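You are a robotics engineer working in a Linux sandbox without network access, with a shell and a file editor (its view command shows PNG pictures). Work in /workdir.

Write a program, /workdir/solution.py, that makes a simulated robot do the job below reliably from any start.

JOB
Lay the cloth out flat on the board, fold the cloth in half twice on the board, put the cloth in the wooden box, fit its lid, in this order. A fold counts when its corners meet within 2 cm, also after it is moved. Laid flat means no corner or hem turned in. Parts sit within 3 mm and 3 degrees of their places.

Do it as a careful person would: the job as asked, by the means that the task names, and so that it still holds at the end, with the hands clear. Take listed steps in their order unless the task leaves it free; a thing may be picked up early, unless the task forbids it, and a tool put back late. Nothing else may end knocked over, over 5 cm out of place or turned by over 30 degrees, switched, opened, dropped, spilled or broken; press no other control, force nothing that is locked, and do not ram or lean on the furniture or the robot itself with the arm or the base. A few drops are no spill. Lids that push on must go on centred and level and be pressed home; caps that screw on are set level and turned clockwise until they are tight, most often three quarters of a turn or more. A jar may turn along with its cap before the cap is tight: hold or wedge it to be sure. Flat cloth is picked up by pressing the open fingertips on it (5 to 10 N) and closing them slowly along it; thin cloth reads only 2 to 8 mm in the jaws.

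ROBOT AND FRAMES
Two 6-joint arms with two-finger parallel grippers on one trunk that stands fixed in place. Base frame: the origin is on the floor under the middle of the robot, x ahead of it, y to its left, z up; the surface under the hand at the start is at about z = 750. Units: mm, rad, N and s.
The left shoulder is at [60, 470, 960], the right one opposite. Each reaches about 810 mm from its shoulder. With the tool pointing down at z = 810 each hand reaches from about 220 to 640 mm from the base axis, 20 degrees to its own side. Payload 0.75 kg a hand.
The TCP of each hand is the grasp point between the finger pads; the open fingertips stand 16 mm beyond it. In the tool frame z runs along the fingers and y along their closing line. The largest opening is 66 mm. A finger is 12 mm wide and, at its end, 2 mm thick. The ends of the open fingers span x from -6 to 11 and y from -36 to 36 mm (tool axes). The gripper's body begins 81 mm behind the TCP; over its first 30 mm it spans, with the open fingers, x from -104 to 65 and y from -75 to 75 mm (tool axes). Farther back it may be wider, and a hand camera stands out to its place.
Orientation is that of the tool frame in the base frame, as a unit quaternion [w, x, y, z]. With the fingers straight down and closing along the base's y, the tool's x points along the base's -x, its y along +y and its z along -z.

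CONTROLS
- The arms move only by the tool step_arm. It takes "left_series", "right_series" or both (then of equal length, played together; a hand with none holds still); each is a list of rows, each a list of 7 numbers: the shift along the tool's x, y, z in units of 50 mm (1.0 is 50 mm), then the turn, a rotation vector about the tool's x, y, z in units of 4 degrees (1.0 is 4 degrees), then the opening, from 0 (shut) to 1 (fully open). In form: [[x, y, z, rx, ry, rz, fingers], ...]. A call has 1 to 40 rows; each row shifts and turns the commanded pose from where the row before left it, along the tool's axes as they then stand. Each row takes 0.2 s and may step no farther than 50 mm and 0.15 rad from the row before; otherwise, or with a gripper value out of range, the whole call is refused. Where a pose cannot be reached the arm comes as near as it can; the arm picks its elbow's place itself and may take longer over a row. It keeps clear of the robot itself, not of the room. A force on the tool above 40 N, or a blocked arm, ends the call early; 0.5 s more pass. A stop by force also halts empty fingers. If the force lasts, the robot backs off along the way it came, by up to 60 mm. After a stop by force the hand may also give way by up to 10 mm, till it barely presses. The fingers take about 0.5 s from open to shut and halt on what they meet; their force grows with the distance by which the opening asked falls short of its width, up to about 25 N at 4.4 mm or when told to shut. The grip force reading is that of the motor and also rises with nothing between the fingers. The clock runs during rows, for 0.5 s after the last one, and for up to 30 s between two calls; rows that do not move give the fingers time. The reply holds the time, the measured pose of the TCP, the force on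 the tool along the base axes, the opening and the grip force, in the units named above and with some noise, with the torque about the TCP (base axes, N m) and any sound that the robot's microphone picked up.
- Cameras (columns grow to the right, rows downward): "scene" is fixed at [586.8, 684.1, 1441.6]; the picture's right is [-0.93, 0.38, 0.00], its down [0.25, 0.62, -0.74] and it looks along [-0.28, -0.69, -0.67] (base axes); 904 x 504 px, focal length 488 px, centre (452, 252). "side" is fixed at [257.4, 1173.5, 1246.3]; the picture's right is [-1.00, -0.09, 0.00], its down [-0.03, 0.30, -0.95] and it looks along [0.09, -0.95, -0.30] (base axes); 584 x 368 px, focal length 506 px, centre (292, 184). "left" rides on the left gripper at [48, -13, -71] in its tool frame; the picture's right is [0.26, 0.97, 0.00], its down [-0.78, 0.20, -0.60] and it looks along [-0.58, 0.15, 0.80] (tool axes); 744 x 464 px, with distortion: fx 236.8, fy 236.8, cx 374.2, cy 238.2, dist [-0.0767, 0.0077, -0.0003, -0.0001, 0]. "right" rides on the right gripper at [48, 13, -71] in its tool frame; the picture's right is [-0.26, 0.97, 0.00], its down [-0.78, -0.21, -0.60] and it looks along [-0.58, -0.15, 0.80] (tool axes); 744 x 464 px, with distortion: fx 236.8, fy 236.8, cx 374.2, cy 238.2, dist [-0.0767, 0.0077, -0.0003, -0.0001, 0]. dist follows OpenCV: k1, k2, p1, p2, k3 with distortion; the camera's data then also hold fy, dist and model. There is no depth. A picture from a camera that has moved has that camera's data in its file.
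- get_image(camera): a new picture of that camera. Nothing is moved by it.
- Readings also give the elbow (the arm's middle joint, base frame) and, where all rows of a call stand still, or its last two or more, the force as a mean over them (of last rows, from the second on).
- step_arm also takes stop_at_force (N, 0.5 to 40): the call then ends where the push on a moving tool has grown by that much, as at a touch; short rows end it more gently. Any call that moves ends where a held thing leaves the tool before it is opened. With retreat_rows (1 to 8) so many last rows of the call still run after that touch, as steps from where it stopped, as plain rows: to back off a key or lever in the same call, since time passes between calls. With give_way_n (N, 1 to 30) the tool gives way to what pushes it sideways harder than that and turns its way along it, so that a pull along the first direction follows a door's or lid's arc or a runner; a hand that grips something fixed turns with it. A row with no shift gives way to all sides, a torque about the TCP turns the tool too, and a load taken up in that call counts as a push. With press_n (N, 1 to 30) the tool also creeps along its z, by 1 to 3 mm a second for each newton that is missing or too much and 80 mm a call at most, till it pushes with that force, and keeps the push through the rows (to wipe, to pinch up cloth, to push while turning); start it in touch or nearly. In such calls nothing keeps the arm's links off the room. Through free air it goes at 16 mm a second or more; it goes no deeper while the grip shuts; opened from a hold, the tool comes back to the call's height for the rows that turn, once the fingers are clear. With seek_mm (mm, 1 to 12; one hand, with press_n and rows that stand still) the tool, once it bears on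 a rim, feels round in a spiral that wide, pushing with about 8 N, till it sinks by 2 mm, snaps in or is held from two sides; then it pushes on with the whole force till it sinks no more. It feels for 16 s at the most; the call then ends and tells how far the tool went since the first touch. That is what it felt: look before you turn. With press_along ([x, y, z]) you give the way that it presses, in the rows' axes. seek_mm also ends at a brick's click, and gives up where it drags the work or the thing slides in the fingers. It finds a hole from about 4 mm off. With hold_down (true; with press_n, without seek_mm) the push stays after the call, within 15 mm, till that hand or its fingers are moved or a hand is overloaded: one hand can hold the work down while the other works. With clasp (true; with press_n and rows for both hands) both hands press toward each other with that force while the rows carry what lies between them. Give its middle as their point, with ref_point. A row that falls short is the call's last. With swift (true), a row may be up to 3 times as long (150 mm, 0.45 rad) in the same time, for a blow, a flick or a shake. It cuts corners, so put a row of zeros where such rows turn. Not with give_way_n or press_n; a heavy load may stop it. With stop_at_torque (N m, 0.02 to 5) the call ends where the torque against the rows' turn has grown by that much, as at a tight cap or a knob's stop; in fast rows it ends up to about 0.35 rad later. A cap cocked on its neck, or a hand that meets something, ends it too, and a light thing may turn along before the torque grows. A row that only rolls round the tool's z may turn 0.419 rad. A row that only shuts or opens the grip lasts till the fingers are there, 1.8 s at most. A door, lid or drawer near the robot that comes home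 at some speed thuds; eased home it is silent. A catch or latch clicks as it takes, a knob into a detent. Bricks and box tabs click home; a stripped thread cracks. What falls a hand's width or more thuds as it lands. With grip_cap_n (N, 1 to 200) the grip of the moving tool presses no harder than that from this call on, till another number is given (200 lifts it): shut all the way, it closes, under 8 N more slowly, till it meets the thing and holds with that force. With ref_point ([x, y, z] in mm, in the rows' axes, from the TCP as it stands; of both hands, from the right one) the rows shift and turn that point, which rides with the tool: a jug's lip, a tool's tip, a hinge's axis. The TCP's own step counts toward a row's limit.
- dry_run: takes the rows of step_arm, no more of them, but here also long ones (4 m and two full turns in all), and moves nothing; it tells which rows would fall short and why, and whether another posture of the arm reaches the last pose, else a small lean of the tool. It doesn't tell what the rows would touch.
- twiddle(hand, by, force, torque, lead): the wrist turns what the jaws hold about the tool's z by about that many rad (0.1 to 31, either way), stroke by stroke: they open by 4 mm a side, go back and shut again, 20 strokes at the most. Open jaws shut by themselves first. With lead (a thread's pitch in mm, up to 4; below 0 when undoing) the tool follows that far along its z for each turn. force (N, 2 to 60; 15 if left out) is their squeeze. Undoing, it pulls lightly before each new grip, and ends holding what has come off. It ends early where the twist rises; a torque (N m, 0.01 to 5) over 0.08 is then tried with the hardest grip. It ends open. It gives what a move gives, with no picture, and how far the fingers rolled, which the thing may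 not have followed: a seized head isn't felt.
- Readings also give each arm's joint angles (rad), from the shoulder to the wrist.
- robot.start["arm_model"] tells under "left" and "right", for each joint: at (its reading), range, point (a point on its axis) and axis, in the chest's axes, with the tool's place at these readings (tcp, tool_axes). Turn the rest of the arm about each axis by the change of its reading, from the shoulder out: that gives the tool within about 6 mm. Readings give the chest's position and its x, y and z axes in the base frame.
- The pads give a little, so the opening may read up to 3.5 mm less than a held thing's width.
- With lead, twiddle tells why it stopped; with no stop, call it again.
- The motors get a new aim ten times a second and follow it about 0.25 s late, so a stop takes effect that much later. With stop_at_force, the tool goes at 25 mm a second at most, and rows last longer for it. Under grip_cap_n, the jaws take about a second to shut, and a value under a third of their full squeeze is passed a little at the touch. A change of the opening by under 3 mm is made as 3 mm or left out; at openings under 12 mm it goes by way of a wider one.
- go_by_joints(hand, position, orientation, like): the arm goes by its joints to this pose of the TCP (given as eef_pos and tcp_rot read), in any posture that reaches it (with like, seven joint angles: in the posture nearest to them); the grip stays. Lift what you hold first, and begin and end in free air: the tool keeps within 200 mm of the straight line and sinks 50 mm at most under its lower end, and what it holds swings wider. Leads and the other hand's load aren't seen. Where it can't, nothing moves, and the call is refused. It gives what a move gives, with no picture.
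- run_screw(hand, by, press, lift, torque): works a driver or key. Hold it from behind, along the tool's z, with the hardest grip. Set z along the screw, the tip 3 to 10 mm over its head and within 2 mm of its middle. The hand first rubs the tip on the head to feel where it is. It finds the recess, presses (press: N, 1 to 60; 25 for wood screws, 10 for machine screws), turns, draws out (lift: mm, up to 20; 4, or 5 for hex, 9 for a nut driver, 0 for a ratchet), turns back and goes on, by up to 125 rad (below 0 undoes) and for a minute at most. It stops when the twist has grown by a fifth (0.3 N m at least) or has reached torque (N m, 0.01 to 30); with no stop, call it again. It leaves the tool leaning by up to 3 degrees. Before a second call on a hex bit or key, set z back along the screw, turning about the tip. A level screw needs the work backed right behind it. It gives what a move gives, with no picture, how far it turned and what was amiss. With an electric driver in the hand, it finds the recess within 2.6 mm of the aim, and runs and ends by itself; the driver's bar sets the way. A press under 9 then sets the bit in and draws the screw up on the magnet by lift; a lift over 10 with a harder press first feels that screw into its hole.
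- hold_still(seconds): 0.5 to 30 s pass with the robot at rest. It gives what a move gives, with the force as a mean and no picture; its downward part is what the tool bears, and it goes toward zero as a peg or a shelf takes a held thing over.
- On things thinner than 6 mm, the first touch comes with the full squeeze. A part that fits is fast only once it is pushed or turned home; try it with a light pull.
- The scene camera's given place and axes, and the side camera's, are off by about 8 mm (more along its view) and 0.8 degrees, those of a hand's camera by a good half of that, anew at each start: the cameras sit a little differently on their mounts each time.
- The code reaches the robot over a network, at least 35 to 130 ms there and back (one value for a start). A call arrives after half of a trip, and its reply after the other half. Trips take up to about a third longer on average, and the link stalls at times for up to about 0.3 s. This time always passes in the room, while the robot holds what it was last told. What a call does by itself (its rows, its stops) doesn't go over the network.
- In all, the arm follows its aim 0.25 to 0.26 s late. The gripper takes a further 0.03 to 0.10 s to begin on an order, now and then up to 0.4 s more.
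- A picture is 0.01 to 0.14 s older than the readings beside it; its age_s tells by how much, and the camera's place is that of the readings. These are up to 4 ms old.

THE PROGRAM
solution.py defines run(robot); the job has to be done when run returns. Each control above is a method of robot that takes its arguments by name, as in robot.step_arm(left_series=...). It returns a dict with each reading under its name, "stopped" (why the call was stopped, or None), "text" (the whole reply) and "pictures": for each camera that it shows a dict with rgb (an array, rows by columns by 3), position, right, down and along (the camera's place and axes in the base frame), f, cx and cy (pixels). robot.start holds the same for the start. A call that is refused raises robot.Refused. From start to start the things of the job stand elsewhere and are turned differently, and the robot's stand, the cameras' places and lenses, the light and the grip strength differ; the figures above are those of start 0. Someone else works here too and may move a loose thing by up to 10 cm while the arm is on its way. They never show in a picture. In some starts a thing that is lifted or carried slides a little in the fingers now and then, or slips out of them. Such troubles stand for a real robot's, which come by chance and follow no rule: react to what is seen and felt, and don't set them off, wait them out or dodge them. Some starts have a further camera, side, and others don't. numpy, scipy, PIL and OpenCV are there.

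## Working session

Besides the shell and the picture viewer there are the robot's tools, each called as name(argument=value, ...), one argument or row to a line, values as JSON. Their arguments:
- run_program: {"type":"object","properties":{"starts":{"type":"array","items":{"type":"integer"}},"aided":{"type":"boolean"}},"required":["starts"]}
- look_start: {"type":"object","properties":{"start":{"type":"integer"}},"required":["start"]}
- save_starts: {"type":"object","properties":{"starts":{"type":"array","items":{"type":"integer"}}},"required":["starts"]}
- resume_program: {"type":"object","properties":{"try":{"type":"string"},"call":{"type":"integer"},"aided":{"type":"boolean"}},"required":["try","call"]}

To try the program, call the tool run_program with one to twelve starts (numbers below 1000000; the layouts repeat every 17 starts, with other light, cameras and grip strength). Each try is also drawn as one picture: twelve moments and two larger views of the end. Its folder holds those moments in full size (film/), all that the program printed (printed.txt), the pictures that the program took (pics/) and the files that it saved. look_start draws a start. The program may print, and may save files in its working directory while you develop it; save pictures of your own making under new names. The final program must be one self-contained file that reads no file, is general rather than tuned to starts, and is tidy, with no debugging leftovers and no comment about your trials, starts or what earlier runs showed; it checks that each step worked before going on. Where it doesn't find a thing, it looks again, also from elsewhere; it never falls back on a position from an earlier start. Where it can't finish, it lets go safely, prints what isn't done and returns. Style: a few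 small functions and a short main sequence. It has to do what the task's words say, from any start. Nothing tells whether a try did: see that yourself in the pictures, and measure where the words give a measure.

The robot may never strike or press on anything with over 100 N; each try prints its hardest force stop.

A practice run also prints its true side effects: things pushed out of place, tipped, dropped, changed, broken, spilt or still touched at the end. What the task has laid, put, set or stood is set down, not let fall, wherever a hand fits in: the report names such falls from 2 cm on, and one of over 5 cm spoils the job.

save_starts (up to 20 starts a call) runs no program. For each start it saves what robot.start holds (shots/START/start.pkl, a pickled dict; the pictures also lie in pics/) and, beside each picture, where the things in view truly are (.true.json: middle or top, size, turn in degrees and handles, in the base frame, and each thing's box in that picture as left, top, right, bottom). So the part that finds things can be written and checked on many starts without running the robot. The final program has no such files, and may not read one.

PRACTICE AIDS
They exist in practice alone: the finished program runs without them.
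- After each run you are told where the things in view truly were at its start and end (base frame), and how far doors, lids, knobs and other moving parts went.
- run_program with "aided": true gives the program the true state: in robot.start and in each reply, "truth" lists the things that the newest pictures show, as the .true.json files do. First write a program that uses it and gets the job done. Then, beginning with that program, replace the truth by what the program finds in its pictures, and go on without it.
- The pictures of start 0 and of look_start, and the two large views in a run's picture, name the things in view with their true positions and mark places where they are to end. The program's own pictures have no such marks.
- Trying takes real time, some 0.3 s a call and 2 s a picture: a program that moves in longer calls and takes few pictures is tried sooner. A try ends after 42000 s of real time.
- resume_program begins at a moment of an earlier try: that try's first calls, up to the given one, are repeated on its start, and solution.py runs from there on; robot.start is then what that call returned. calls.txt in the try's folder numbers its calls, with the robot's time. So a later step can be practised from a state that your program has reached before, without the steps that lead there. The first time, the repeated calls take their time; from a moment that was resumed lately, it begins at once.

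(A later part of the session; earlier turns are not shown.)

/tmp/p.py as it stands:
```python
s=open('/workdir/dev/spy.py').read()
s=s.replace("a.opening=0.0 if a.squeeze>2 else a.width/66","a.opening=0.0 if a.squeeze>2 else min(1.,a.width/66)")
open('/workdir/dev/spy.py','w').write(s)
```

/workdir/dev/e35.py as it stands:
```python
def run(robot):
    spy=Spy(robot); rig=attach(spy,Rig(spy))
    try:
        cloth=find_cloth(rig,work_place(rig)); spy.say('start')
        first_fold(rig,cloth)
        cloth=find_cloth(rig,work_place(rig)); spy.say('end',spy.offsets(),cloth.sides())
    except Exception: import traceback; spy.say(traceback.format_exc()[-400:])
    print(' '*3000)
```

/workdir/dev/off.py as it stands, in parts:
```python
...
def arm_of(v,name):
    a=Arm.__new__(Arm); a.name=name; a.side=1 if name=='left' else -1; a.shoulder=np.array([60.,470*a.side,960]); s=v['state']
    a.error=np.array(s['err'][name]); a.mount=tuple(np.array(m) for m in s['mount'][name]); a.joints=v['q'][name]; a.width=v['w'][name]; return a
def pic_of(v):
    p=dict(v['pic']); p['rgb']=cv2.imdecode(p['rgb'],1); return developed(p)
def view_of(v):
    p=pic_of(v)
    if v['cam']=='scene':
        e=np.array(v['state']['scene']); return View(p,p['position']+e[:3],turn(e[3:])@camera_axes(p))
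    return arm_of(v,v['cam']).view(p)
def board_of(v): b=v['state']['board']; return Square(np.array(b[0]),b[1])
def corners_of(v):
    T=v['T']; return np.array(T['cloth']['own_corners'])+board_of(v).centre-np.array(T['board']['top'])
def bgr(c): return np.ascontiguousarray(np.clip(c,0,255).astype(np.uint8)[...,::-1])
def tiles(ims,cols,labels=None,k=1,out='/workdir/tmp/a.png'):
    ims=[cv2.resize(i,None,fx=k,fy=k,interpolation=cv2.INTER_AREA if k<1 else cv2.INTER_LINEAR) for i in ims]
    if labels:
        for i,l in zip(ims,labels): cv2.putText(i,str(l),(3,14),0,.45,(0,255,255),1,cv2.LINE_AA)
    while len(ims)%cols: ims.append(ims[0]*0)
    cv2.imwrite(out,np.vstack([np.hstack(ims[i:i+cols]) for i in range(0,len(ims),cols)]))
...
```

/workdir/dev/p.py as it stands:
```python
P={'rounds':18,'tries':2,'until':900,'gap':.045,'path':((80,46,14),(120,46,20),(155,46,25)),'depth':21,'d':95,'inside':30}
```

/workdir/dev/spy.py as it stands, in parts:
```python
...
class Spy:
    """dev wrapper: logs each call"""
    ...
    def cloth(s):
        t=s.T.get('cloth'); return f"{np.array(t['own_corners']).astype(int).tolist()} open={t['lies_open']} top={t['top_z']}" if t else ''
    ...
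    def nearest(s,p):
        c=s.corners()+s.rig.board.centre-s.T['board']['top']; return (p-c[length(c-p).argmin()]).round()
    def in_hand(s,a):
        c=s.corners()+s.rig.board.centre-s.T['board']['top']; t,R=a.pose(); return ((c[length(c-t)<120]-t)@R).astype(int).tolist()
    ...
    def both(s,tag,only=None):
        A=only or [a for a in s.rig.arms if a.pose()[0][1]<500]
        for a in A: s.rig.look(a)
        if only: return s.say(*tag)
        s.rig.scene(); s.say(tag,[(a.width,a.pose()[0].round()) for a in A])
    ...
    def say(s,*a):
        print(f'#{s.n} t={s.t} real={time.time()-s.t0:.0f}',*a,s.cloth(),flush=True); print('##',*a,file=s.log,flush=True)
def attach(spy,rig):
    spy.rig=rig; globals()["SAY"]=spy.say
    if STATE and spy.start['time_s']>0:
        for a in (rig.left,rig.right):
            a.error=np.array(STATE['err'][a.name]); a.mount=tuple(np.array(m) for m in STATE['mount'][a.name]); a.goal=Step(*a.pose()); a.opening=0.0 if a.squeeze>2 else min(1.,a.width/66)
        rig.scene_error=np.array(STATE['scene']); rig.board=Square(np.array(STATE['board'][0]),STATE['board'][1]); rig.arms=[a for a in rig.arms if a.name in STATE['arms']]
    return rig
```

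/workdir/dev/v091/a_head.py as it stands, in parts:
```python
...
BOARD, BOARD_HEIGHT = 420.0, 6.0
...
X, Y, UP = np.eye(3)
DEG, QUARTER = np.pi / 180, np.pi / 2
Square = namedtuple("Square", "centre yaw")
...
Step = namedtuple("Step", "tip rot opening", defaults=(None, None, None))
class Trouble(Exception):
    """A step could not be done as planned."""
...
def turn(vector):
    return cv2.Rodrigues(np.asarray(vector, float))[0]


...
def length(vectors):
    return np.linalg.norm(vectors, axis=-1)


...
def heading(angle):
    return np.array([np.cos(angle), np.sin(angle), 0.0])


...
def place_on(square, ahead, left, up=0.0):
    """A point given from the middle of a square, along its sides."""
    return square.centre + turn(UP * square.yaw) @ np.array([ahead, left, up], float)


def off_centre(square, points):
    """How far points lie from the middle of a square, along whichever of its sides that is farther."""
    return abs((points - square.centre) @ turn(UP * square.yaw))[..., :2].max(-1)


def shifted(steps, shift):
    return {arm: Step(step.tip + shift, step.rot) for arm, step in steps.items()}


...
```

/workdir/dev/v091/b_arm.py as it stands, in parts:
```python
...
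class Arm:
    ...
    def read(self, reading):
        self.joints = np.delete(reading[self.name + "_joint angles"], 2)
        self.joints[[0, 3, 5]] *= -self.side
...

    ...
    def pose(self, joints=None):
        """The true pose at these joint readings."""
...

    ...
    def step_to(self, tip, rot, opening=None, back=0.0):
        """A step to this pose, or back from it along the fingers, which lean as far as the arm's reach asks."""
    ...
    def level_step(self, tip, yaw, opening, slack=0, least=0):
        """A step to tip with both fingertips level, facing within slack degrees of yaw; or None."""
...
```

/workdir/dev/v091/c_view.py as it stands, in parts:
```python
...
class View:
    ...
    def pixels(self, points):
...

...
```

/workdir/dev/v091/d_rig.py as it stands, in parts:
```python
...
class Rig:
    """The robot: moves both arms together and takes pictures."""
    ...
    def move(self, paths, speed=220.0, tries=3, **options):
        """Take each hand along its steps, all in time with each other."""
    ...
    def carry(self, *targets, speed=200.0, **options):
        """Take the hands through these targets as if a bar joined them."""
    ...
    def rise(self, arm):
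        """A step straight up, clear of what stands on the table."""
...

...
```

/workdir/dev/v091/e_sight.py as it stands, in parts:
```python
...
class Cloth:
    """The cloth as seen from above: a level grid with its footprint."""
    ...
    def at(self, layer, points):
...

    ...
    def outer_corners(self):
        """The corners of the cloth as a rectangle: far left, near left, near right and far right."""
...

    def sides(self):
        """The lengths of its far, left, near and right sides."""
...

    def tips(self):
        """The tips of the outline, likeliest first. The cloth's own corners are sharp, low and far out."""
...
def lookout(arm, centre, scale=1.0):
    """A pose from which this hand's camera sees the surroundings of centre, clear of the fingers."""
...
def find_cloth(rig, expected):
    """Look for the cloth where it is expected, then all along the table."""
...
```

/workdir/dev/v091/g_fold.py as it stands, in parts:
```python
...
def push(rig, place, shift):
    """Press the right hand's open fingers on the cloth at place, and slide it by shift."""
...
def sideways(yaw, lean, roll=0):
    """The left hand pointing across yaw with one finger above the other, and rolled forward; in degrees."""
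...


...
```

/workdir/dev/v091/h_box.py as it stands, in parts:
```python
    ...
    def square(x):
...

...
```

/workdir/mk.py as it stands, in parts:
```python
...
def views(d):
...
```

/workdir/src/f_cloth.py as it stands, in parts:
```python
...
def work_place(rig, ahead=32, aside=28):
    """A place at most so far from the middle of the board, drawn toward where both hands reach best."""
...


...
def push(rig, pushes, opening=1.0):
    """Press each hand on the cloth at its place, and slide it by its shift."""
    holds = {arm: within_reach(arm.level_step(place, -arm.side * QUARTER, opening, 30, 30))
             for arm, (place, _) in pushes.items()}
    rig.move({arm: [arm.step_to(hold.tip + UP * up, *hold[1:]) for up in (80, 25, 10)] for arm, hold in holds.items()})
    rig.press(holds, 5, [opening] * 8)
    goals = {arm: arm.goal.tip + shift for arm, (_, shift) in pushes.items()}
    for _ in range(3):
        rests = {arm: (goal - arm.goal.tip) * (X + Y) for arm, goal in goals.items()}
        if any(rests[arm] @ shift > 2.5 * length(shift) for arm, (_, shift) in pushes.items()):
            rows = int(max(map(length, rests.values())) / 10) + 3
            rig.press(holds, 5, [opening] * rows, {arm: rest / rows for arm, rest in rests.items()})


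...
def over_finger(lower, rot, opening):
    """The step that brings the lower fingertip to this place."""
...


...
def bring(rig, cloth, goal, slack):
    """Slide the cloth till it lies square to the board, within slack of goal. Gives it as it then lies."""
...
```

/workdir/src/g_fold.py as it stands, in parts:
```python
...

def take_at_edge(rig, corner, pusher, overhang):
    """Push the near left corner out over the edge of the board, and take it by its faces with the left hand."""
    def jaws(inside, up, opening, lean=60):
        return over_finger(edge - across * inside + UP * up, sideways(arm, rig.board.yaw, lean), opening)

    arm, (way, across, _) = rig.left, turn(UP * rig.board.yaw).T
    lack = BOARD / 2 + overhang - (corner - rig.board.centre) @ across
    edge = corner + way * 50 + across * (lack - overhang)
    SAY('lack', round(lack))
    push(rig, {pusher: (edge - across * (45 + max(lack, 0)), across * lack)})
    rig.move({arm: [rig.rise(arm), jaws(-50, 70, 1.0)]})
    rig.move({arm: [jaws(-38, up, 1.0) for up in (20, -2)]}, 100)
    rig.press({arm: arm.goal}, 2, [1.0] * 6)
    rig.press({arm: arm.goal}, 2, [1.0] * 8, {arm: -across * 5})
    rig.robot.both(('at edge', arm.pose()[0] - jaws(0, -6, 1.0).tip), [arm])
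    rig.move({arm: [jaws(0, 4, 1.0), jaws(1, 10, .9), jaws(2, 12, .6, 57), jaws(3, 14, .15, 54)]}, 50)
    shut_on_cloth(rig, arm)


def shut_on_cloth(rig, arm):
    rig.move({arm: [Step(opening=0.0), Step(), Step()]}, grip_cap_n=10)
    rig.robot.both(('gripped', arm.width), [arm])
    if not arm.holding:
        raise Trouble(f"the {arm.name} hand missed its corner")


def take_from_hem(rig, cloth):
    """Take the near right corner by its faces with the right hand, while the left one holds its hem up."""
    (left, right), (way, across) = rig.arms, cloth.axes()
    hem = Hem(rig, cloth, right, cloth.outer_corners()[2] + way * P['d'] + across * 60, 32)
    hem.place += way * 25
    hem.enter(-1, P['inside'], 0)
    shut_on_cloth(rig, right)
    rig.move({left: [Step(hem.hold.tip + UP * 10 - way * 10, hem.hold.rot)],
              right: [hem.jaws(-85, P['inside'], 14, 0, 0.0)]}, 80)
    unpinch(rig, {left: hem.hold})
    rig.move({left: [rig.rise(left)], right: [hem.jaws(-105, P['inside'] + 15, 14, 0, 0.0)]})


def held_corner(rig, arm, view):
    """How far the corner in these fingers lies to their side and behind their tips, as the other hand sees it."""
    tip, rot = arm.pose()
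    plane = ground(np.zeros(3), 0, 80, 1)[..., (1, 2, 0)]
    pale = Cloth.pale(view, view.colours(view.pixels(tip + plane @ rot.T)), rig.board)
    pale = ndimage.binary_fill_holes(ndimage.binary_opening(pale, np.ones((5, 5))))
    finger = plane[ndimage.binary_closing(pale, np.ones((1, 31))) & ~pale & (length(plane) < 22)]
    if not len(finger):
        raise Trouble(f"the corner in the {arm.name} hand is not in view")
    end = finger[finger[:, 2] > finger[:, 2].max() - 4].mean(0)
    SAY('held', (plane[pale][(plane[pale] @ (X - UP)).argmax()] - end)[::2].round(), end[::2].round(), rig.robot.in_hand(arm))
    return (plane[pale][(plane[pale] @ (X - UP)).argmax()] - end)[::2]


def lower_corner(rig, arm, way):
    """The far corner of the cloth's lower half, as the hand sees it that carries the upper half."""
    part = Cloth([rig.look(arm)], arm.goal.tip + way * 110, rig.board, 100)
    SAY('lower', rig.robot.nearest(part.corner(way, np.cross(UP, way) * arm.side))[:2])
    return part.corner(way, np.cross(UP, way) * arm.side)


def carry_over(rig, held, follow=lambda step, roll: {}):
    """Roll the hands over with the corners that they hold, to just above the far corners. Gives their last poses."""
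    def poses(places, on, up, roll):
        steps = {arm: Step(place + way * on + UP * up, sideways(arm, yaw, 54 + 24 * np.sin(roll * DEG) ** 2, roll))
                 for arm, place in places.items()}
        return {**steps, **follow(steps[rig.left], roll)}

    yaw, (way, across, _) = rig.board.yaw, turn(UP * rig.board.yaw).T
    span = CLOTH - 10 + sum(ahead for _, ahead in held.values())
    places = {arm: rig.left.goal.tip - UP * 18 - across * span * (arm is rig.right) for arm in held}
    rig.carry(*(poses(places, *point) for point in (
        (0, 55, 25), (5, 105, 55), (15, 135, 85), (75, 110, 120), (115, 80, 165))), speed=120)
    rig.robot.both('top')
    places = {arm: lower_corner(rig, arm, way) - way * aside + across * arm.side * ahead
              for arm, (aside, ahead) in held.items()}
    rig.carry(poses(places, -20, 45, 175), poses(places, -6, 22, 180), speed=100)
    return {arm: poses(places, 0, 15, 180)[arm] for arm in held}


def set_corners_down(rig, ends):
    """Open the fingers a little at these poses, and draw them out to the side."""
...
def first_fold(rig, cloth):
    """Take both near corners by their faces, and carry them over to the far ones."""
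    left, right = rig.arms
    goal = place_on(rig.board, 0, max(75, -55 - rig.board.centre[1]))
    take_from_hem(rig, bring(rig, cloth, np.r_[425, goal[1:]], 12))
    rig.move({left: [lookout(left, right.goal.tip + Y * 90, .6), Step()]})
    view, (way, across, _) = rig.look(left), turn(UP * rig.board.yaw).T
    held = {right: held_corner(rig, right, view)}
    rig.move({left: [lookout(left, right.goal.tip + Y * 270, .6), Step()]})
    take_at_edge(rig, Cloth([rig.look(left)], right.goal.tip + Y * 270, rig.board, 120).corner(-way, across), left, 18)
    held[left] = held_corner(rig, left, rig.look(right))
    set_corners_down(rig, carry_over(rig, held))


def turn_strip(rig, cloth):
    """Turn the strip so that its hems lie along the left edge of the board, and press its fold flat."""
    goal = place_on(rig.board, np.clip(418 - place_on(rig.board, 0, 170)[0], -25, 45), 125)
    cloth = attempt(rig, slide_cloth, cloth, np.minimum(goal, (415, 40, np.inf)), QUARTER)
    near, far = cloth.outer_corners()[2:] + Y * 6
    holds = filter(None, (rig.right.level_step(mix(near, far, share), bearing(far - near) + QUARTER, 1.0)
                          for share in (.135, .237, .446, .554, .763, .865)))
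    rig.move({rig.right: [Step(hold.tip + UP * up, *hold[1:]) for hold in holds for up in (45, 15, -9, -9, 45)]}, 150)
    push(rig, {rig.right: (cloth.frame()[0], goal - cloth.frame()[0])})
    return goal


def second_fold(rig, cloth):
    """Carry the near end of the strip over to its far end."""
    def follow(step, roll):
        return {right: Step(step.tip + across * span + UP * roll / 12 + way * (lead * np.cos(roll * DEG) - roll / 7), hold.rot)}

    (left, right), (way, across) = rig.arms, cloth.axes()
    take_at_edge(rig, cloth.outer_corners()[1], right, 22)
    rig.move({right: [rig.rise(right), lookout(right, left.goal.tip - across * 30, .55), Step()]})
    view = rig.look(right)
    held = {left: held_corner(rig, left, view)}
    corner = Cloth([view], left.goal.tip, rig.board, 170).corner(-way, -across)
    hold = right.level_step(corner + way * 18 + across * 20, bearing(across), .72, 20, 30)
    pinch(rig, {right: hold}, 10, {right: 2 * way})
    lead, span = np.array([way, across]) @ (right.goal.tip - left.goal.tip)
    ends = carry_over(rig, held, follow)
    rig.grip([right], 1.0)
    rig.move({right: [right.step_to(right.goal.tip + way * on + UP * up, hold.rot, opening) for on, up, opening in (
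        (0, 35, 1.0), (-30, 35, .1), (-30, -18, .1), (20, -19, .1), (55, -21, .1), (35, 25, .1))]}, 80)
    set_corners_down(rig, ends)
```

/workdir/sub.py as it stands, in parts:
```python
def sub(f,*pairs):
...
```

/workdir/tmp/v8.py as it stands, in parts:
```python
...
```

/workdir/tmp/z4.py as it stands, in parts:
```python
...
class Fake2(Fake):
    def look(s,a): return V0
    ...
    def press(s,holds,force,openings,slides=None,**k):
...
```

View /workdir/tmp/a.png

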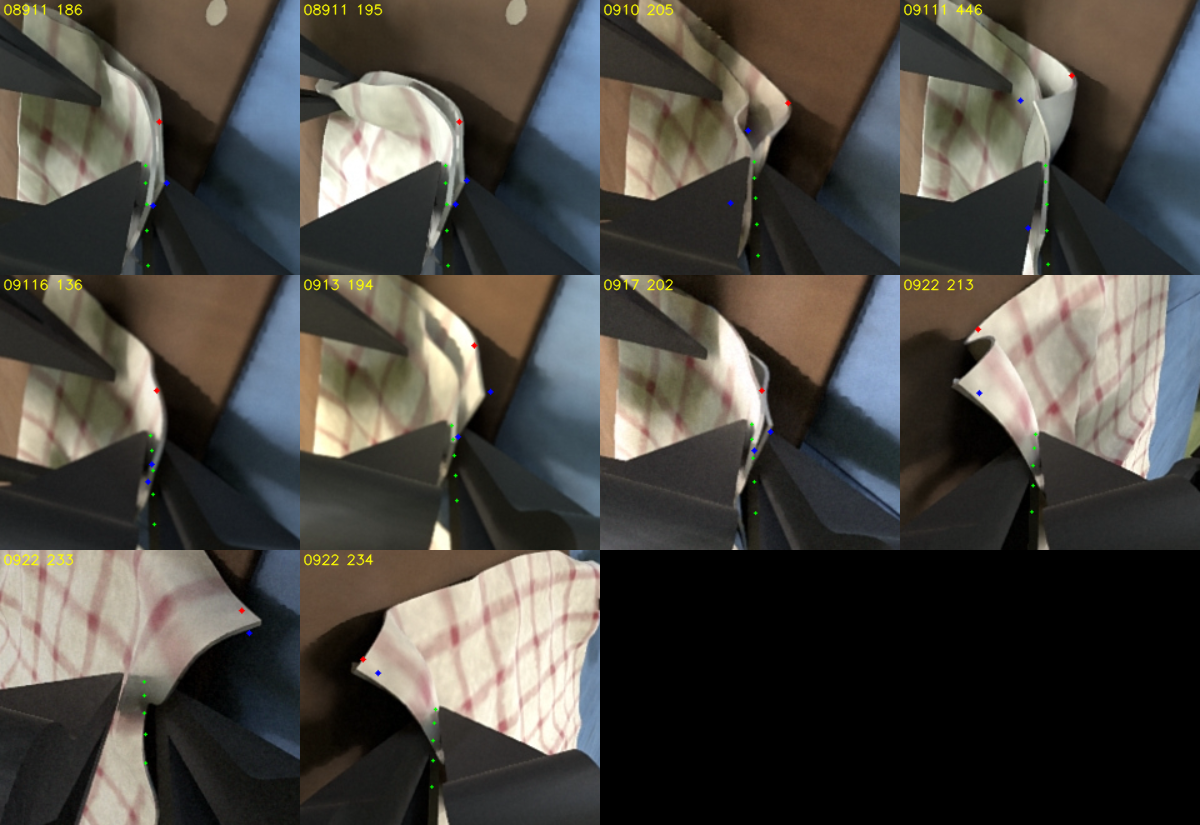

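```bash
cd /workdir && grep -n "edge = " dev/v091/g_fold.py; cat > tmp/h2.py <<'E'
exec(open('/workdir/dev/off.py').read())
ims=[];L=[]
for d in sorted(sum([glob.glob(f'/workdir/runs/{r}_*') for r in sys.argv[1].split(',')],[])):
    d=d.split('/')[-1]
    for v in mk.views(d):
        if not('take_corners/both' in v['where'] or 'take_at_edge' in v['where']) or v['cam']!='left': continue
        a=arm_of(v,v['cam']); t,R=a.pose(); B=board_of(v)
        V=view_of(v); c=corners_of(v); c=c[length(c-t)<100]; way,across,_=turn(UP*B.yaw).T
        if a.width<20: print('    then',((c-t)@R).round().tolist()); continue
        t=t-R[:,1]*np.sign(R[2,1])*33
        C=Cloth([V],t,B,80)
        p=C.cells[(C.cells@(across*a.side-way)).argmax()]
        print(d,v['n'],'seen',(p-t)[:2].round(),'true',(c-[*t[:2],B.centre[2]]).round().tolist(),end='')
        im=bgr(pic_of(v)['rgb'])
        for q in c: cv2.circle(im,tuple(V.pixels(q).round().astype(int)),2,(255,0,0),-1)
        cv2.circle(im,tuple(V.pixels(p).round().astype(int)),2,(0,0,255),-1)
        ims.append(im[40:300,340:600]); L.append(d[:3]+d[9:]+' '+str(v['n']))
tiles(ims,4,L,1.)
E
python3 tmp/h2.py 089,091,092 | cut -c1-200
```

```text
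65:    edge = hem + across * (BOARD / 2 - (hem - rig.board.centre) @ across)
089_start11 178 seen [-26. -10.] true [[-26.0, -9.0, 0.0], [-26.0, -19.0, -1.0]]089_start11 180 seen [22. 20.] true [[-26.0, 28.0, 10.0], [-26.0, 19.0, 6.0]]089_start11 183 seen [-4. 10.] true [[-18.0
091_start0 201 seen [-10.  12.] true [[-26.0, 1.0, 1.0], [-10.0, 9.0, 5.0]]    then [[19.0, -5.0, -5.0], [6.0, -6.0, -21.0]]
091_start11 442 seen [-28.  -2.] true [[-15.0, 9.0, 7.0], [-30.0, -4.0, 8.0]]    then [[3.0, -3.0, -25.0], [23.0, -11.0, 5.0]]
091_start16 132 seen [-4.  0.] true [[-21.0, 12.0, 5.0], [-9.0, 1.0, 1.0]]    then [[15.0, -2.0, -28.0], [2.0, 1.0, -17.0]]
091_start16 369 seen [16. 18.] true [[-28.0, -9.0, 5.0], [-12.0, 18.0, 16.0]]    then [[29.0, 14.0, 8.0], [-9.0, 1.0, -16.0]]
091_start2 457 seen [-36.   2.] true [[-25.0, 6.0, -5.0], [-41.0, -11.0, 8.0]]    then [[21.0, 36.0, -6.0], [33.0, 11.0, 9.0]]
091_start3 190 seen [-32.  -6.] true [[-23.0, 3.0, -5.0], [-35.0, 1.0, -2.0]]    then [[16.0, -1.0, -25.0], [26.0, 5.0, -14.0]]
091_start7 198 seen [-24.  14.] true [[-25.0, 23.0, 11.0], [-24.0, 16.0, 3.0]]    then [[15.0, -2.0, -28.0], [16.0, 2.0, -19.0]]
092_start2 229 seen [-44.  18.] true [[-42.0, 18.0, 1.0]]    then [[31.0, 18.0, -15.0]]
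```

View /workdir/tmp/a.png

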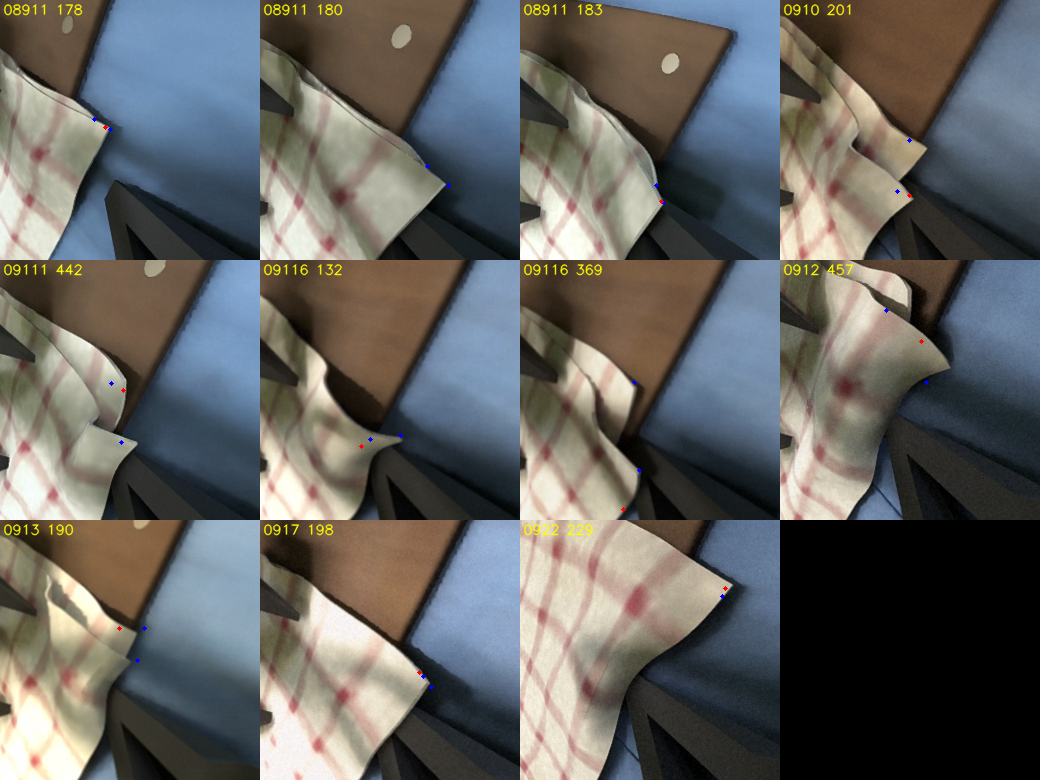

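```bash
cd /workdir && python3 - <<'E'
from sub import sub
sub('src/g_fold.py',('def take_at_edge','def shut_on_cloth'),'''def near_corner(rig, arm, height):
    """The near corner of the cloth, so high over the board, as the hand beside it sees it."""
    way, across, _ = turn(UP * rig.board.yaw).T
    level = Square(rig.board.centre + UP * height, rig.board.yaw)
    cells = Cloth([rig.look(arm)], arm.goal.tip - way * 60 - across * arm.side * 30, level, 70).cells
    if len(cells) < 200:
        raise Trouble(f"the {arm.name} hand does not see its corner")
    SAY('near', rig.robot.nearest(cells[(cells @ (across * arm.side - way)).argmax()]))
    return cells[(cells @ (across * arm.side - way)).argmax()]


def take_at_edge(rig, corner):
    """Take the near left corner, which juts out over the board's edge, by its faces. Gives its place from the tips."""
    def jaws(along, inside, up, opening, lean=60):
        return over_finger(edge + way * along - across * inside + UP * up, sideways(arm, rig.board.yaw, lean), opening)

    arm, (way, across, _) = rig.left, turn(UP * rig.board.yaw).T
    edge = corner - across * overhang(rig, corner)
    rig.move({arm: [rig.rise(arm), jaws(50, -50, 70, 1.0), jaws(50, -40, 25, 1.0), Step(), Step()]})
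    corner = near_corner(rig, arm, -2)
    rig.move({arm: [jaws(100, -40, up, 1.0) for up in (15, -2)]}, 100)
    rig.press({arm: arm.goal}, 2, [1.0] * 6)
    rig.press({arm: arm.goal}, 2, [1.0] * 3, {arm: -across * 5})
    rig.press({arm: arm.goal}, 2, [1.0] * 10, {arm: -across * 2.6 - way * 7})
    rig.robot.both(('at edge', arm.pose()[0] - jaws(0, 0, -6, 1.0).tip, overhang(rig, corner).round()), [arm])
    rig.move({arm: [jaws(34, 0, 4, 1.0), jaws(33, 1, 10, .9), jaws(32, 2, 12, .6, 57), jaws(32, 3, 14, .15, 54)]}, 50)
    shut_on_cloth(rig, arm)
    return (arm.pose()[0] - corner) @ np.transpose([way, across])


def overhang(rig, place):
    return (place - rig.board.centre) @ heading(rig.board.yaw + QUARTER) - BOARD / 2


''',
"('gripped', arm.width)","('gripped', arm.width, rig.robot.in_hand(arm) if rig.look(arm) else 0)",
('def held_corner','def lower_corner'),'',
('''    rig.move({left: [lookout(left, right.goal.tip + Y * 90''','def turn_strip'),'''    rig.move({left: [lookout(left, right.goal.tip + Y * 270, .6), Step()]})
    way, across, _ = turn(UP * rig.board.yaw).T
    for _ in range(4):
        corner = Cloth([rig.look(left)], right.goal.tip + Y * 270, rig.board, 120).corner(-way, across)
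        SAY('over', overhang(rig, corner).round())
        if overhang(rig, corner) < 27:
            break
        rig.move({right: [Step(right.goal.tip - across * (overhang(rig, corner) - 20), right.goal.rot), Step()]}, 80)
    if overhang(rig, corner) < 17:
        push(rig, {left: (corner + way * 45 - across * 65, across * (21 - overhang(rig, corner)))})
    held = {right: (right.pose()[0] - near_corner(rig, right, 9)) @ np.transpose([way, -across])}
    held[left] = take_at_edge(rig, corner)
    SAY('held', [(held[a], rig.robot.in_hand(a)) for a in held])
    set_corners_down(rig, carry_over(rig, held))


''',
"goal = place_on(rig.board, 0, max(75, -55 - rig.board.centre[1]))","goal = place_on(rig.board, 0, max(85, -35 - rig.board.centre[1]))",
('''    take_at_edge(rig, cloth.outer_corners()[1], right, 22)''','''    hold = right.level_step(corner + way * 18'''),'''    corner = cloth.outer_corners()[1]
    push(rig, {right: (corner + way * 50 - across * 67, across * (22 - overhang(rig, corner)))})
    held = {left: take_at_edge(rig, corner)}
    rig.move({right: [rig.rise(right), lookout(right, left.goal.tip - across * 100, .55), Step()]})
    corner = Cloth([rig.look(right)], left.goal.tip, rig.board, 170).corner(-way, -across)
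''')
E
sed -i "s/'inside':30/'inside':38/" dev/p.py; ./mk.py dev/p.py+dev/e35.py 076_start2 184
```

```text
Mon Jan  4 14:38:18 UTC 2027
```

resume_program(
  try="076_start2",
  call=184,
  aided=true,
)

```text
start 2: the program ran to its end; ended at 496 s after 73 calls; force stops 0; side effects: none; picture: runs/093_start2/film.png
truly, at the start (base frame, mm): cloth middle [427.0, 351.0, 755.0], its own corners [[405.0, 417.0, 734.0], [342.0, 364.0, 741.0], [535.0, 308.0, 734.0], [442.0, 409.0, 734.0]], 22% lying open; board top [421.0, -32.0, 739.0], turned -91.0 degrees; cloth box top [324.0, -381.0, 739.0], turned -91.0 degrees; wooden lid middle [600.0, -383.0, 755.0], turned -117.0 degrees; wooden box middle [324.0, -381.0, 755.0], turned -91.0 degrees
truly, at the end (base frame, mm): cloth middle [446.0, -15.0, 747.0], its own corners [[550.0, -146.0, 740.0], [540.0, 166.0, 740.0], [289.0, 7.0, 741.0], [514.0, -172.0, 751.0]], 62% lying open; board top [421.0, -32.0, 739.0], turned -91.0 degrees; cloth box top [324.0, -381.0, 739.0], turned -91.0 degrees; wooden lid middle [600.0, -383.0, 755.0], turned -117.0 degrees; wooden box middle [324.0, -381.0, 755.0], turned -91.0 degrees
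```

```bash
cd /workdir && ./pt
```

```text
#190 start [[565,-165,740],[564,148,740],[274,163,741],[253,-148,742]] open=0.97 top=753.0
#190 DO slide [11. 70. -3] -2 [[565,-165,740],[564,148,740],[274,163,741],[253,-148,742]] open=0.97 top=753.0
#201 flat? 0.96 [305. 313. 309. 307] [8. 8. 2. 2] [[580,-114,740],[589,194,734],[286,213,734],[274,-98,742]] open=0.96 top=750.0
#214 gripped 1.9 [[26,2,-31]] [[575,-122,740],[586,189,737],[276,179,741],[316,-80,783]] open=0.84 top=795.0
#220 over 29.0 [[562,-128,740],[585,184,739],[279,202,738],[268,-68,776]] open=0.92 top=781.0
#222 over 28.0 [[562,-128,740],[585,184,739],[279,202,738],[269,-75,781]] open=0.92 top=781.0
#224 over 28.0 [[562,-128,740],[585,184,739],[279,202,738],[269,-83,778]] open=0.93 top=779.0
#226 over 28.0 [[562,-128,740],[585,184,739],[280,203,738],[269,-90,780]] open=0.94 top=781.0
#228 near [ 8. 13. -25] [[563,-128,740],[585,184,739],[280,204,739],[267,-101,775]] open=0.96 top=777.0
#230 near [-4. 0. 0] [[563,-128,740],[585,184,739],[280,204,739],[267,-101,775]] open=0.96 top=777.0
#235 at edge [65.4 13.3 -0.9] 24.0 [[563,-128,740],[585,184,739],[279,199,734],[267,-101,776]] open=0.94 top=777.0
#240 gripped 0.8 [[37,31,-7]] [[563,-128,740],[583,185,738],[274,201,738],[267,-101,776]] open=0.96 top=777.0
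#240 held [[ 14.5,-13.1],[[21,1,-34]],[ 35.4,-28.2],[[37,31,-7]]] [[563,-128,740],[583,185,738],[274,201,738],[267,-101,776]] open=0.96 top=777.0
#244 top [0.8,[425,173,816],1.5,[420,-91,818]] [[549,-146,740],[545,166,740],[249,78,740],[442,-115,854]] open=0.7 top=854.0
#245 lower [-49. -3] [[549,-146,740],[545,166,740],[249,78,740],[442,-114,855]] open=0.7 top=855.0
#246 lower [-48. -2] [[549,-146,740],[545,166,740],[249,78,740],[442,-115,854]] open=0.7 top=854.0
#251 'laid',[[ 2.1,-0.2,1.9],[ 0.6,-0.2,0.8]] [0.8,[463,137,753],1.5,[ 490,-136,754]] [[550,-146,740],[540,166,740],[290,7,741],[513,-163,787]] open=0.62 top=787.0
#257 end OFF [45] [326.1 210.9 283.4 164.4] [[550,-146,740],[540,166,740],[289,7,741],[514,-172,751]] open=0.62 top=775.0
l185 l189 r190 l200 r201 r213 r214 l220 l222 l224 l226 r228 l230 l235 l239 l240 l242 r243 s244 r245 l246 l249 r250 s251 l256 r257 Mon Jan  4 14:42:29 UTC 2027
```

```bash
cd /workdir && python3 tmp/v8.py 093_start2 226,228,230,235,245,246 100 0 644 400 0.72 3; ./lg 093_start2 230 235 | cut -c1-170
```

```text
230 pic left first_fold/take_at_edge/near_corner/look
## near [-4. 0. 0.]
231 first_fold/take_at_edge t=459.9 
 l [381.9 204.4 763.7] e=[3.9 1.5 0.3] F=[-3.6, 2.0, 4.1] w=66.1 g=0.0 lean=0 tilt=-59.9 face=-1
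232 first_fold/take_at_edge/press t=461.7 
 l [382.5 204.3 758.8] e=[4.5 1.4 -4.7] F=[-4.0, 2.1, 3.4] w=65.7 g=0.1 lean=0 tilt=-59.9 face=-2
233 first_fold/take_at_edge/press t=462.9 
 l [387.9 197.3 758.4] e=[5.3 -7. -0.4] F=[-5.0, 7.5, 8.9] w=65.7 g=0.0 lean=0 tilt=-60.3 face=-0
234 first_fold/take_at_edge/press t=465.5 
 l [342.7 178.1 758.5] e=[-45.2 -19.2 0.2] F=[7.4, 6.1, 6.3] w=65.4 g=0.2 lean=3 tilt=-60.7 face=-3
235 pic left first_fold/take_at_edge/both/look
## at edge [65.4 13.3 -0.9] 24.0
```

View /workdir/tmp/a.png

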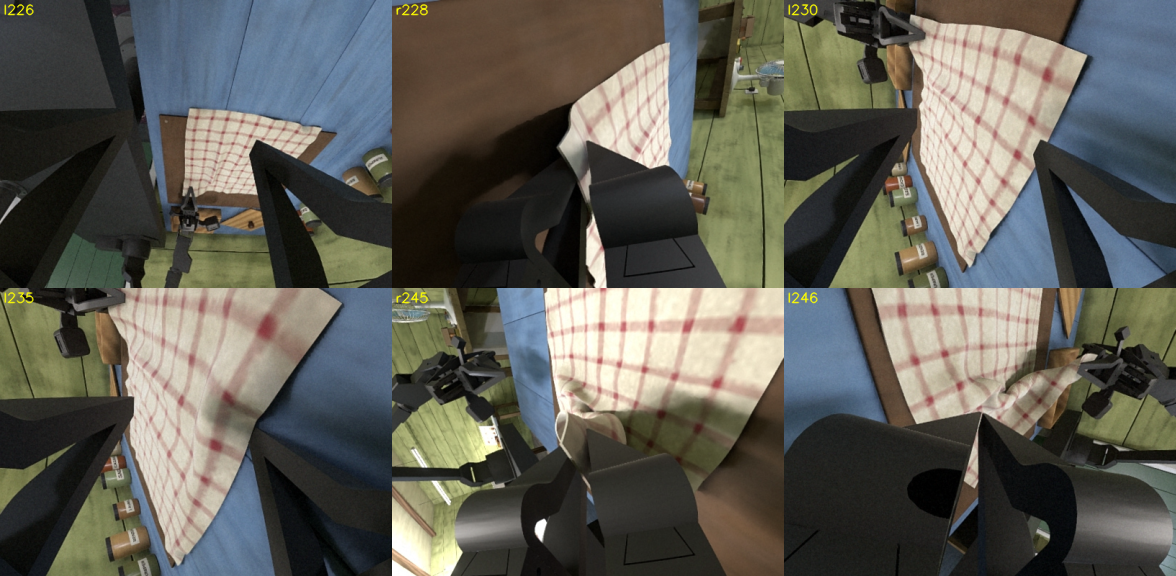

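```bash
cd /workdir
cat > dev/e36.py <<'E'
def trial(rig,x,over,deep,run=78):
    arm,(way,across,_)=rig.left,turn(UP*rig.board.yaw).T
    def jaws(along,inside,up,opening,lean=60): return over_finger(edge+way*along-across*inside+UP*up,sideways(arm,rig.board.yaw,lean),opening)
    edge=place_on(rig.board,x,BOARD/2)
    cloth=find_cloth(rig,work_place(rig)); o=cloth.at(cloth.mask,edge+np.arange(-60,60)[:,None]*across).sum()-60
    push(rig,{rig.right:(edge-way*30-across*60,across*(over-o))}); rig.move({rig.right:[rig.rise(rig.right)]})
    rig.move({arm:[jaws(0,-50,70,1.0)]}); rig.move({arm:[jaws(0,-28,up,1.0) for up in (20,-2)]},100)
    rig.press({arm:arm.goal},2,[1.0]*6); rig.press({arm:arm.goal},2,[1.0]*8,{arm:-across*4.5})
    d=arm.goal.tip-jaws(0,0,-6,1.0).tip; rig.robot.both(('at edge',round(o),d),[arm]); edge=edge+d
    rig.move({arm:[jaws(0,0,4,1.0),jaws(-run/2,deep/2,6,.8),jaws(-run,deep,9,.5),Step()]},50); rig.look(arm)
    rig.move({arm:[jaws(-run,deep+2,12,.15,54)]},50)
    with suppress(Trouble): shut_on_cloth(rig,arm)
    rig.move({arm:[jaws(-run,deep,8,.4),jaws(-run,-40,8,.4),jaws(-run,-50,70,1.)]},80,grip_cap_n=200)
def run(robot):
    spy=Spy(robot); rig=attach(spy,Rig(spy))
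    try:
        cloth=find_cloth(rig,work_place(rig)); bring(rig,cloth,place_on(rig.board,0,55),12)
        for x,over,deep in ((-40,10,14),(70,14,14),(15,12,20)): trial(rig,x,over,deep)
    except Exception: import traceback; spy.say(traceback.format_exc()[-400:])
    print(' '*3000)
E
./mk.py dev/p.py+dev/e36.py 076_start2 184
```

```text
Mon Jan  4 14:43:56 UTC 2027
```

resume_program(
  try="076_start2",
  call=184,
  aided=true,
)

```text
start 2: the program ran to its end; ended at 514 s after 84 calls; force stops 0; side effects: none; picture: runs/094_start2/film.png
truly, at the start (base frame, mm): cloth middle [427.0, 351.0, 755.0], its own corners [[405.0, 417.0, 734.0], [342.0, 364.0, 741.0], [535.0, 308.0, 734.0], [442.0, 409.0, 734.0]], 22% lying open; board top [421.0, -32.0, 739.0], turned -91.0 degrees; cloth box top [324.0, -381.0, 739.0], turned -91.0 degrees; wooden lid middle [600.0, -383.0, 755.0], turned -117.0 degrees; wooden box middle [324.0, -381.0, 755.0], turned -91.0 degrees
truly, at the end (base frame, mm): cloth middle [415.0, 44.0, 742.0], its own corners [[585.0, -104.0, 741.0], [531.0, 205.0, 734.0], [263.0, 198.0, 735.0], [272.0, -108.0, 744.0]], 92% lying open; board top [421.0, -32.0, 739.0], turned -91.0 degrees; cloth box top [324.0, -381.0, 739.0], turned -91.0 degrees; wooden lid middle [600.0, -383.0, 755.0], turned -117.0 degrees; juniper jar middle [803.0, 114.0, 780.0], turned -103.0 degrees; myrrh jar middle [790.0, 216.0, 771.0], turned -111.0 degrees; benzoin jar middle [809.0, 29.0, 788.0], turned -74.0 degrees; clove jar middle [792.0, 311.0, 788.0], turned -96.0 degrees; laurel jar middle [793.0, -69.0, 771.0], turned -91.0 degrees
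```

```bash
cd /workdir && ./pt | cut -c1-150; cat > tmp/v10.py <<'E'
"""v10.py dir regex x0 y0 x1 y1 k cols: pictures whose 'cam where' matches"""
import re,subprocess,sys
N=[l.split()[0] for l in open(f'/workdir/runs/{sys.argv[1]}/log.txt') if ' pic ' in l and re.search(sys.argv[2],l)]
subprocess.run(['python3','/workdir/tmp/v8.py',sys.argv[1],','.join(N+N[:1]),*sys.argv[3:]])
E
python3 tmp/v10.py 094_start2 'trial/(both/|shut_on_cloth/)?look' 200 30 560 350 1 3
```

```text
#190 DO slide [11. 39. -3] -2 [[565,-165,740],[564,148,740],[274,163,741],[253,-148,742]] open=0.97 top=753.0
#201 flat? 0.97 [306. 311. 312. 306] [5. 4. 2. 2] [[576,-143,740],[585,166,740],[284,186,741],[273,-127,742]] open=0.96 top=754.0
#214 at edge 7 [8.9 1.7 0.9] [[575,-142,740],[585,166,740],[290,194,738],[267,-118,742]] open=0.96 top=754.0
#221 gripped 1.9 [[25,24,-6]] [[575,-142,740],[584,169,740],[293,184,743],[267,-118,743]] open=0.95 top=767.0
#237 at edge -1 [11. 3.3 0.9] [[581,-119,740],[582,190,734],[278,204,737],[271,-109,742]] open=0.96 top=752.0
#244 gripped 0.0 [] [[581,-119,740],[584,190,734],[279,204,735],[271,-109,742]] open=0.97 top=749.0
#260 at edge 22 [10.9 3.5 1.5] [[581,-119,740],[583,190,736],[281,205,734],[272,-107,742]] open=0.96 top=757.0
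#267 gripped 1.9 [] [[585,-104,741],[531,204,734],[263,198,734],[272,-108,744]] open=0.91 top=769.0
l185 l189 r190 l200 r201 l203 r204 l214 l217 l220 l221 l224 r225 l237 l240 l243 l244 l247 r248 l260 l263 l266 l267 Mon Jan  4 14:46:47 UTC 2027
```

View /workdir/tmp/a.png

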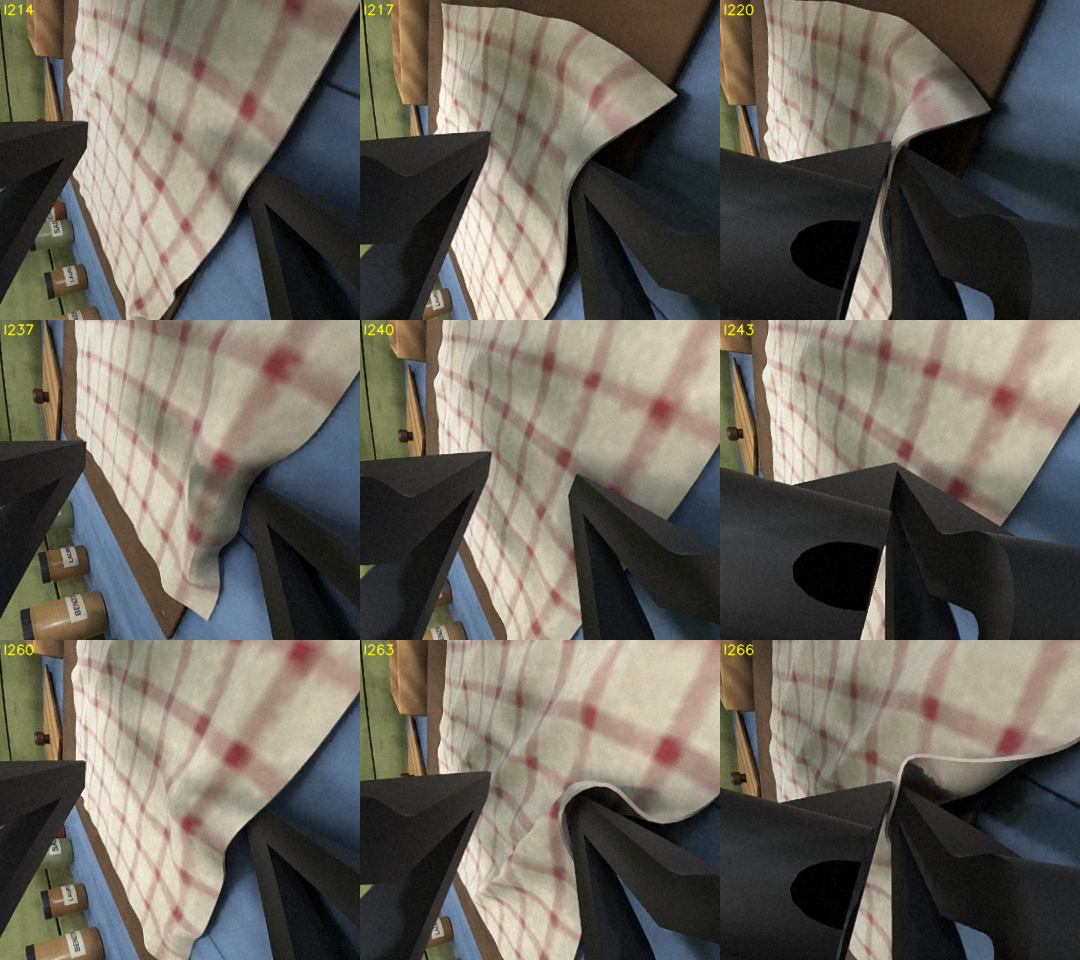

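```bash
cd /workdir && sed -n 1,110p src/g_fold.py | grep -n "^def " 
```

```text
3:def near_corner(rig, arm, height):
14:def take_at_edge(rig, corner):
33:def overhang(rig, place):
37:def shut_on_cloth(rig, arm):
44:def take_from_hem(rig, cloth):
57:def lower_corner(rig, arm, way):
64:def carry_over(rig, held, follow=lambda step, roll: {}):
83:def set_corners_down(rig, ends):
93:def first_fold(rig, cloth):
```

```bash
cd /workdir && python3 - <<'E'
from sub import sub
sub('src/a_head.py',('def off_centre','def shifted'),'''def within(square, points):
    """Points as seen from the middle of a square: ahead, left and up."""
    return (points - square.centre) @ turn(UP * square.yaw)


def off_centre(square, points):
    """How far points lie from the middle of a square, along whichever of its sides that is farther."""
    return abs(within(square, points))[..., :2].max(-1)


''')
sub('src/f_cloth.py',"rig.move({arm: [arm.step_to(hold.tip + UP * up, *hold[1:]) for up in (80, 25, 10)] for arm, hold in holds.items()})",
'''rig.move({arm: [rig.rise(arm), *(arm.step_to(hold.tip + UP * up, *hold[1:]) for up in (80, 25, 10))]
              for arm, hold in holds.items()})''')
sub('src/g_fold.py',('def near_corner','def take_from_hem'),'''def cloth_beside(rig, arm, height):
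    """The cloth that a hand at its side sees so high over the board, from the middle of the board."""
    level = Square(rig.board.centre + UP * height, rig.board.yaw)
    cells = Cloth([rig.look(arm)], arm.goal.tip - X * 45 - Y * arm.side * 40, level, 70).cells
    if len(cells) < 200:
        raise Trouble(f"the {arm.name} hand does not see its corner")
    return within(rig.board, cells)


def shut_on_cloth(rig, arm, layers):
    """Shut the fingers. Gives whether they hold so many layers by their faces."""
    rig.move({arm: [Step(opening=0.0), Step(), Step()]}, grip_cap_n=10)
    SAY('gripped', arm.width, rig.robot.in_hand(arm) if rig.look(arm) else 0)
    return abs(arm.width - 1.1 - .8 * layers) < .45


def take_at_edge(rig, corner, layers, overhang, shift):
    """Shift the near left corner out over the edge of the board, and take it by its faces. Gives where it lay."""
    def jaws(ahead, inside, up, opening, lean=60):
        lower = place_on(rig.board, ahead, BOARD / 2 - inside, up)
        return over_finger(lower, sideways(arm, rig.board.yaw, lean), opening)

    arm, near = rig.left, within(rig.board, corner)[0]
    for aside in (24, 18, 30):
        for rest in range(6, -1, -1):
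            rig.move({arm: [rig.rise(arm), jaws(near + 55, -50, 70, 1.0), jaws(near + 55, -40, 25, 1.0), Step(), Step()]})
            cells = cloth_beside(rig, arm, -1)
            near = cells[(cells @ (Y - X)).argmax(), 0]
            hem = cells[abs(cells[:, 0] - near - aside) < 6, 1].max()
            lack = BOARD / 2 + overhang - hem
            SAY('lack', round(lack), rig.robot.nearest(place_on(rig.board, near, hem)))
            if abs(lack) < 2.5 or not rest:
                break
            shift(place_on(rig.board, near + 45, min(hem, hem + lack) - 45 - overhang), lack)
        rig.move({arm: [jaws(near + aside, -17 - overhang, up, 1.0) for up in (15, -2)]}, 100)
        rig.press({arm: arm.goal}, 2, [1.0] * 6)
        rig.press({arm: arm.goal}, 2, [1.0] * 8, {arm: heading(rig.board.yaw - QUARTER) * (overhang + 25) / 8})
        ahead = within(rig.board, arm.goal.tip)[0]
        rig.robot.both(('at edge', arm.pose()[0] - jaws(near, 0, -6, 1.0).tip), [arm])
        rig.move({arm: [jaws(ahead, *point) for point in ((-1, 4, 1.0), (0, 10, .9), (1, 12, .6, 57), (2, 14, .15, 54))]}, 50)
        if shut_on_cloth(rig, arm, layers):
            return place_on(rig.board, near, hem)
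        rig.move({arm: [jaws(ahead, inside, 6, .5) for inside in (0, -45)]}, 60, grip_cap_n=200)
    raise Trouble("the left hand missed its corner")


''',
"    shut_on_cloth(rig, right)\n",'''    if not shut_on_cloth(rig, right, 1):
        raise Trouble("the right hand missed its corner")
''',
"(75, 110, 120), (115, 80, 165))), speed=120)","(75, 110, 120), (105, 90, 135))), speed=120)",
"rig.carry(poses(places, -20, 45, 175),","rig.carry(poses(places, -30, 55, 170),",
("    rig.move({left: [lookout(left, right.goal.tip + Y * 270","    SAY('held'"),'''    corner = take_at_edge(rig, cloth.outer_corners()[1], 1, 10, shift)
    cells, tip = cloth_beside(rig, right, 5), within(rig.board, right.pose()[0])
    held = {left: (within(rig.board, left.goal.tip) - within(rig.board, corner))[:2],
            right: (tip[0] - cells[abs(cells[:, 1] - tip[1] - 30) < 12, 0].min(),
                    length(right.pose()[0] - corner) - cloth.sides()[2])}
''',
"    take_from_hem(rig, bring(rig, cloth, np.r_[425, goal[1:]], 12))","    cloth = bring(rig, cloth, np.r_[425, goal[1:]], 12)\n    take_from_hem(rig, cloth)",
'''    left, right = rig.arms
    goal = place_on(rig.board, 0, max(85''','''    def shift(place, lack):
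        rig.move({right: [Step(right.goal.tip + across * lack, right.goal.rot), Step()]}, 80)
        if lack > 0:
            push(rig, {left: (place, across * lack)})

    (left, right), across = rig.arms, heading(rig.board.yaw + QUARTER)
    goal = place_on(rig.board, 0, max(80''',
("    corner = cloth.outer_corners()[1]\n    push","    rig.move({right: [rig.rise(right), lookout"),'''    corner = take_at_edge(rig, cloth.outer_corners()[1], 2, 21, lambda place, lack: push(rig, {right: (place, across * lack)}))
    held = {left: (within(rig.board, left.goal.tip) - within(rig.board, corner))[:2]}
''')
E
./mk.py dev/p.py+dev/e35.py 076_start2 184
```

```text
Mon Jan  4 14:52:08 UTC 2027
```

resume_program(
  try="076_start2",
  call=184,
  aided=true,
)

```text
start 2: the program ran to its end; ended at 492 s after 67 calls; force stops 0; side effects: none; picture: runs/095_start2/film.png
truly, at the start (base frame, mm): cloth middle [427.0, 351.0, 755.0], its own corners [[405.0, 417.0, 734.0], [342.0, 364.0, 741.0], [535.0, 308.0, 734.0], [442.0, 409.0, 734.0]], 22% lying open; board top [421.0, -32.0, 739.0], turned -91.0 degrees; cloth box top [324.0, -381.0, 739.0], turned -91.0 degrees; wooden lid middle [600.0, -383.0, 755.0], turned -117.0 degrees; wooden box middle [324.0, -381.0, 755.0], turned -91.0 degrees
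truly, at the end (base frame, mm): cloth middle [443.0, 23.0, 742.0], its own corners [[520.0, -129.0, 740.0], [520.0, 182.0, 741.0], [525.0, 171.0, 750.0], [505.0, -141.0, 745.0]], 51% lying open; board top [421.0, -32.0, 739.0], turned -91.0 degrees; cloth box top [324.0, -381.0, 739.0], turned -91.0 degrees; wooden lid middle [600.0, -383.0, 755.0], turned -117.0 degrees; wooden box middle [324.0, -381.0, 755.0], turned -91.0 degrees
```

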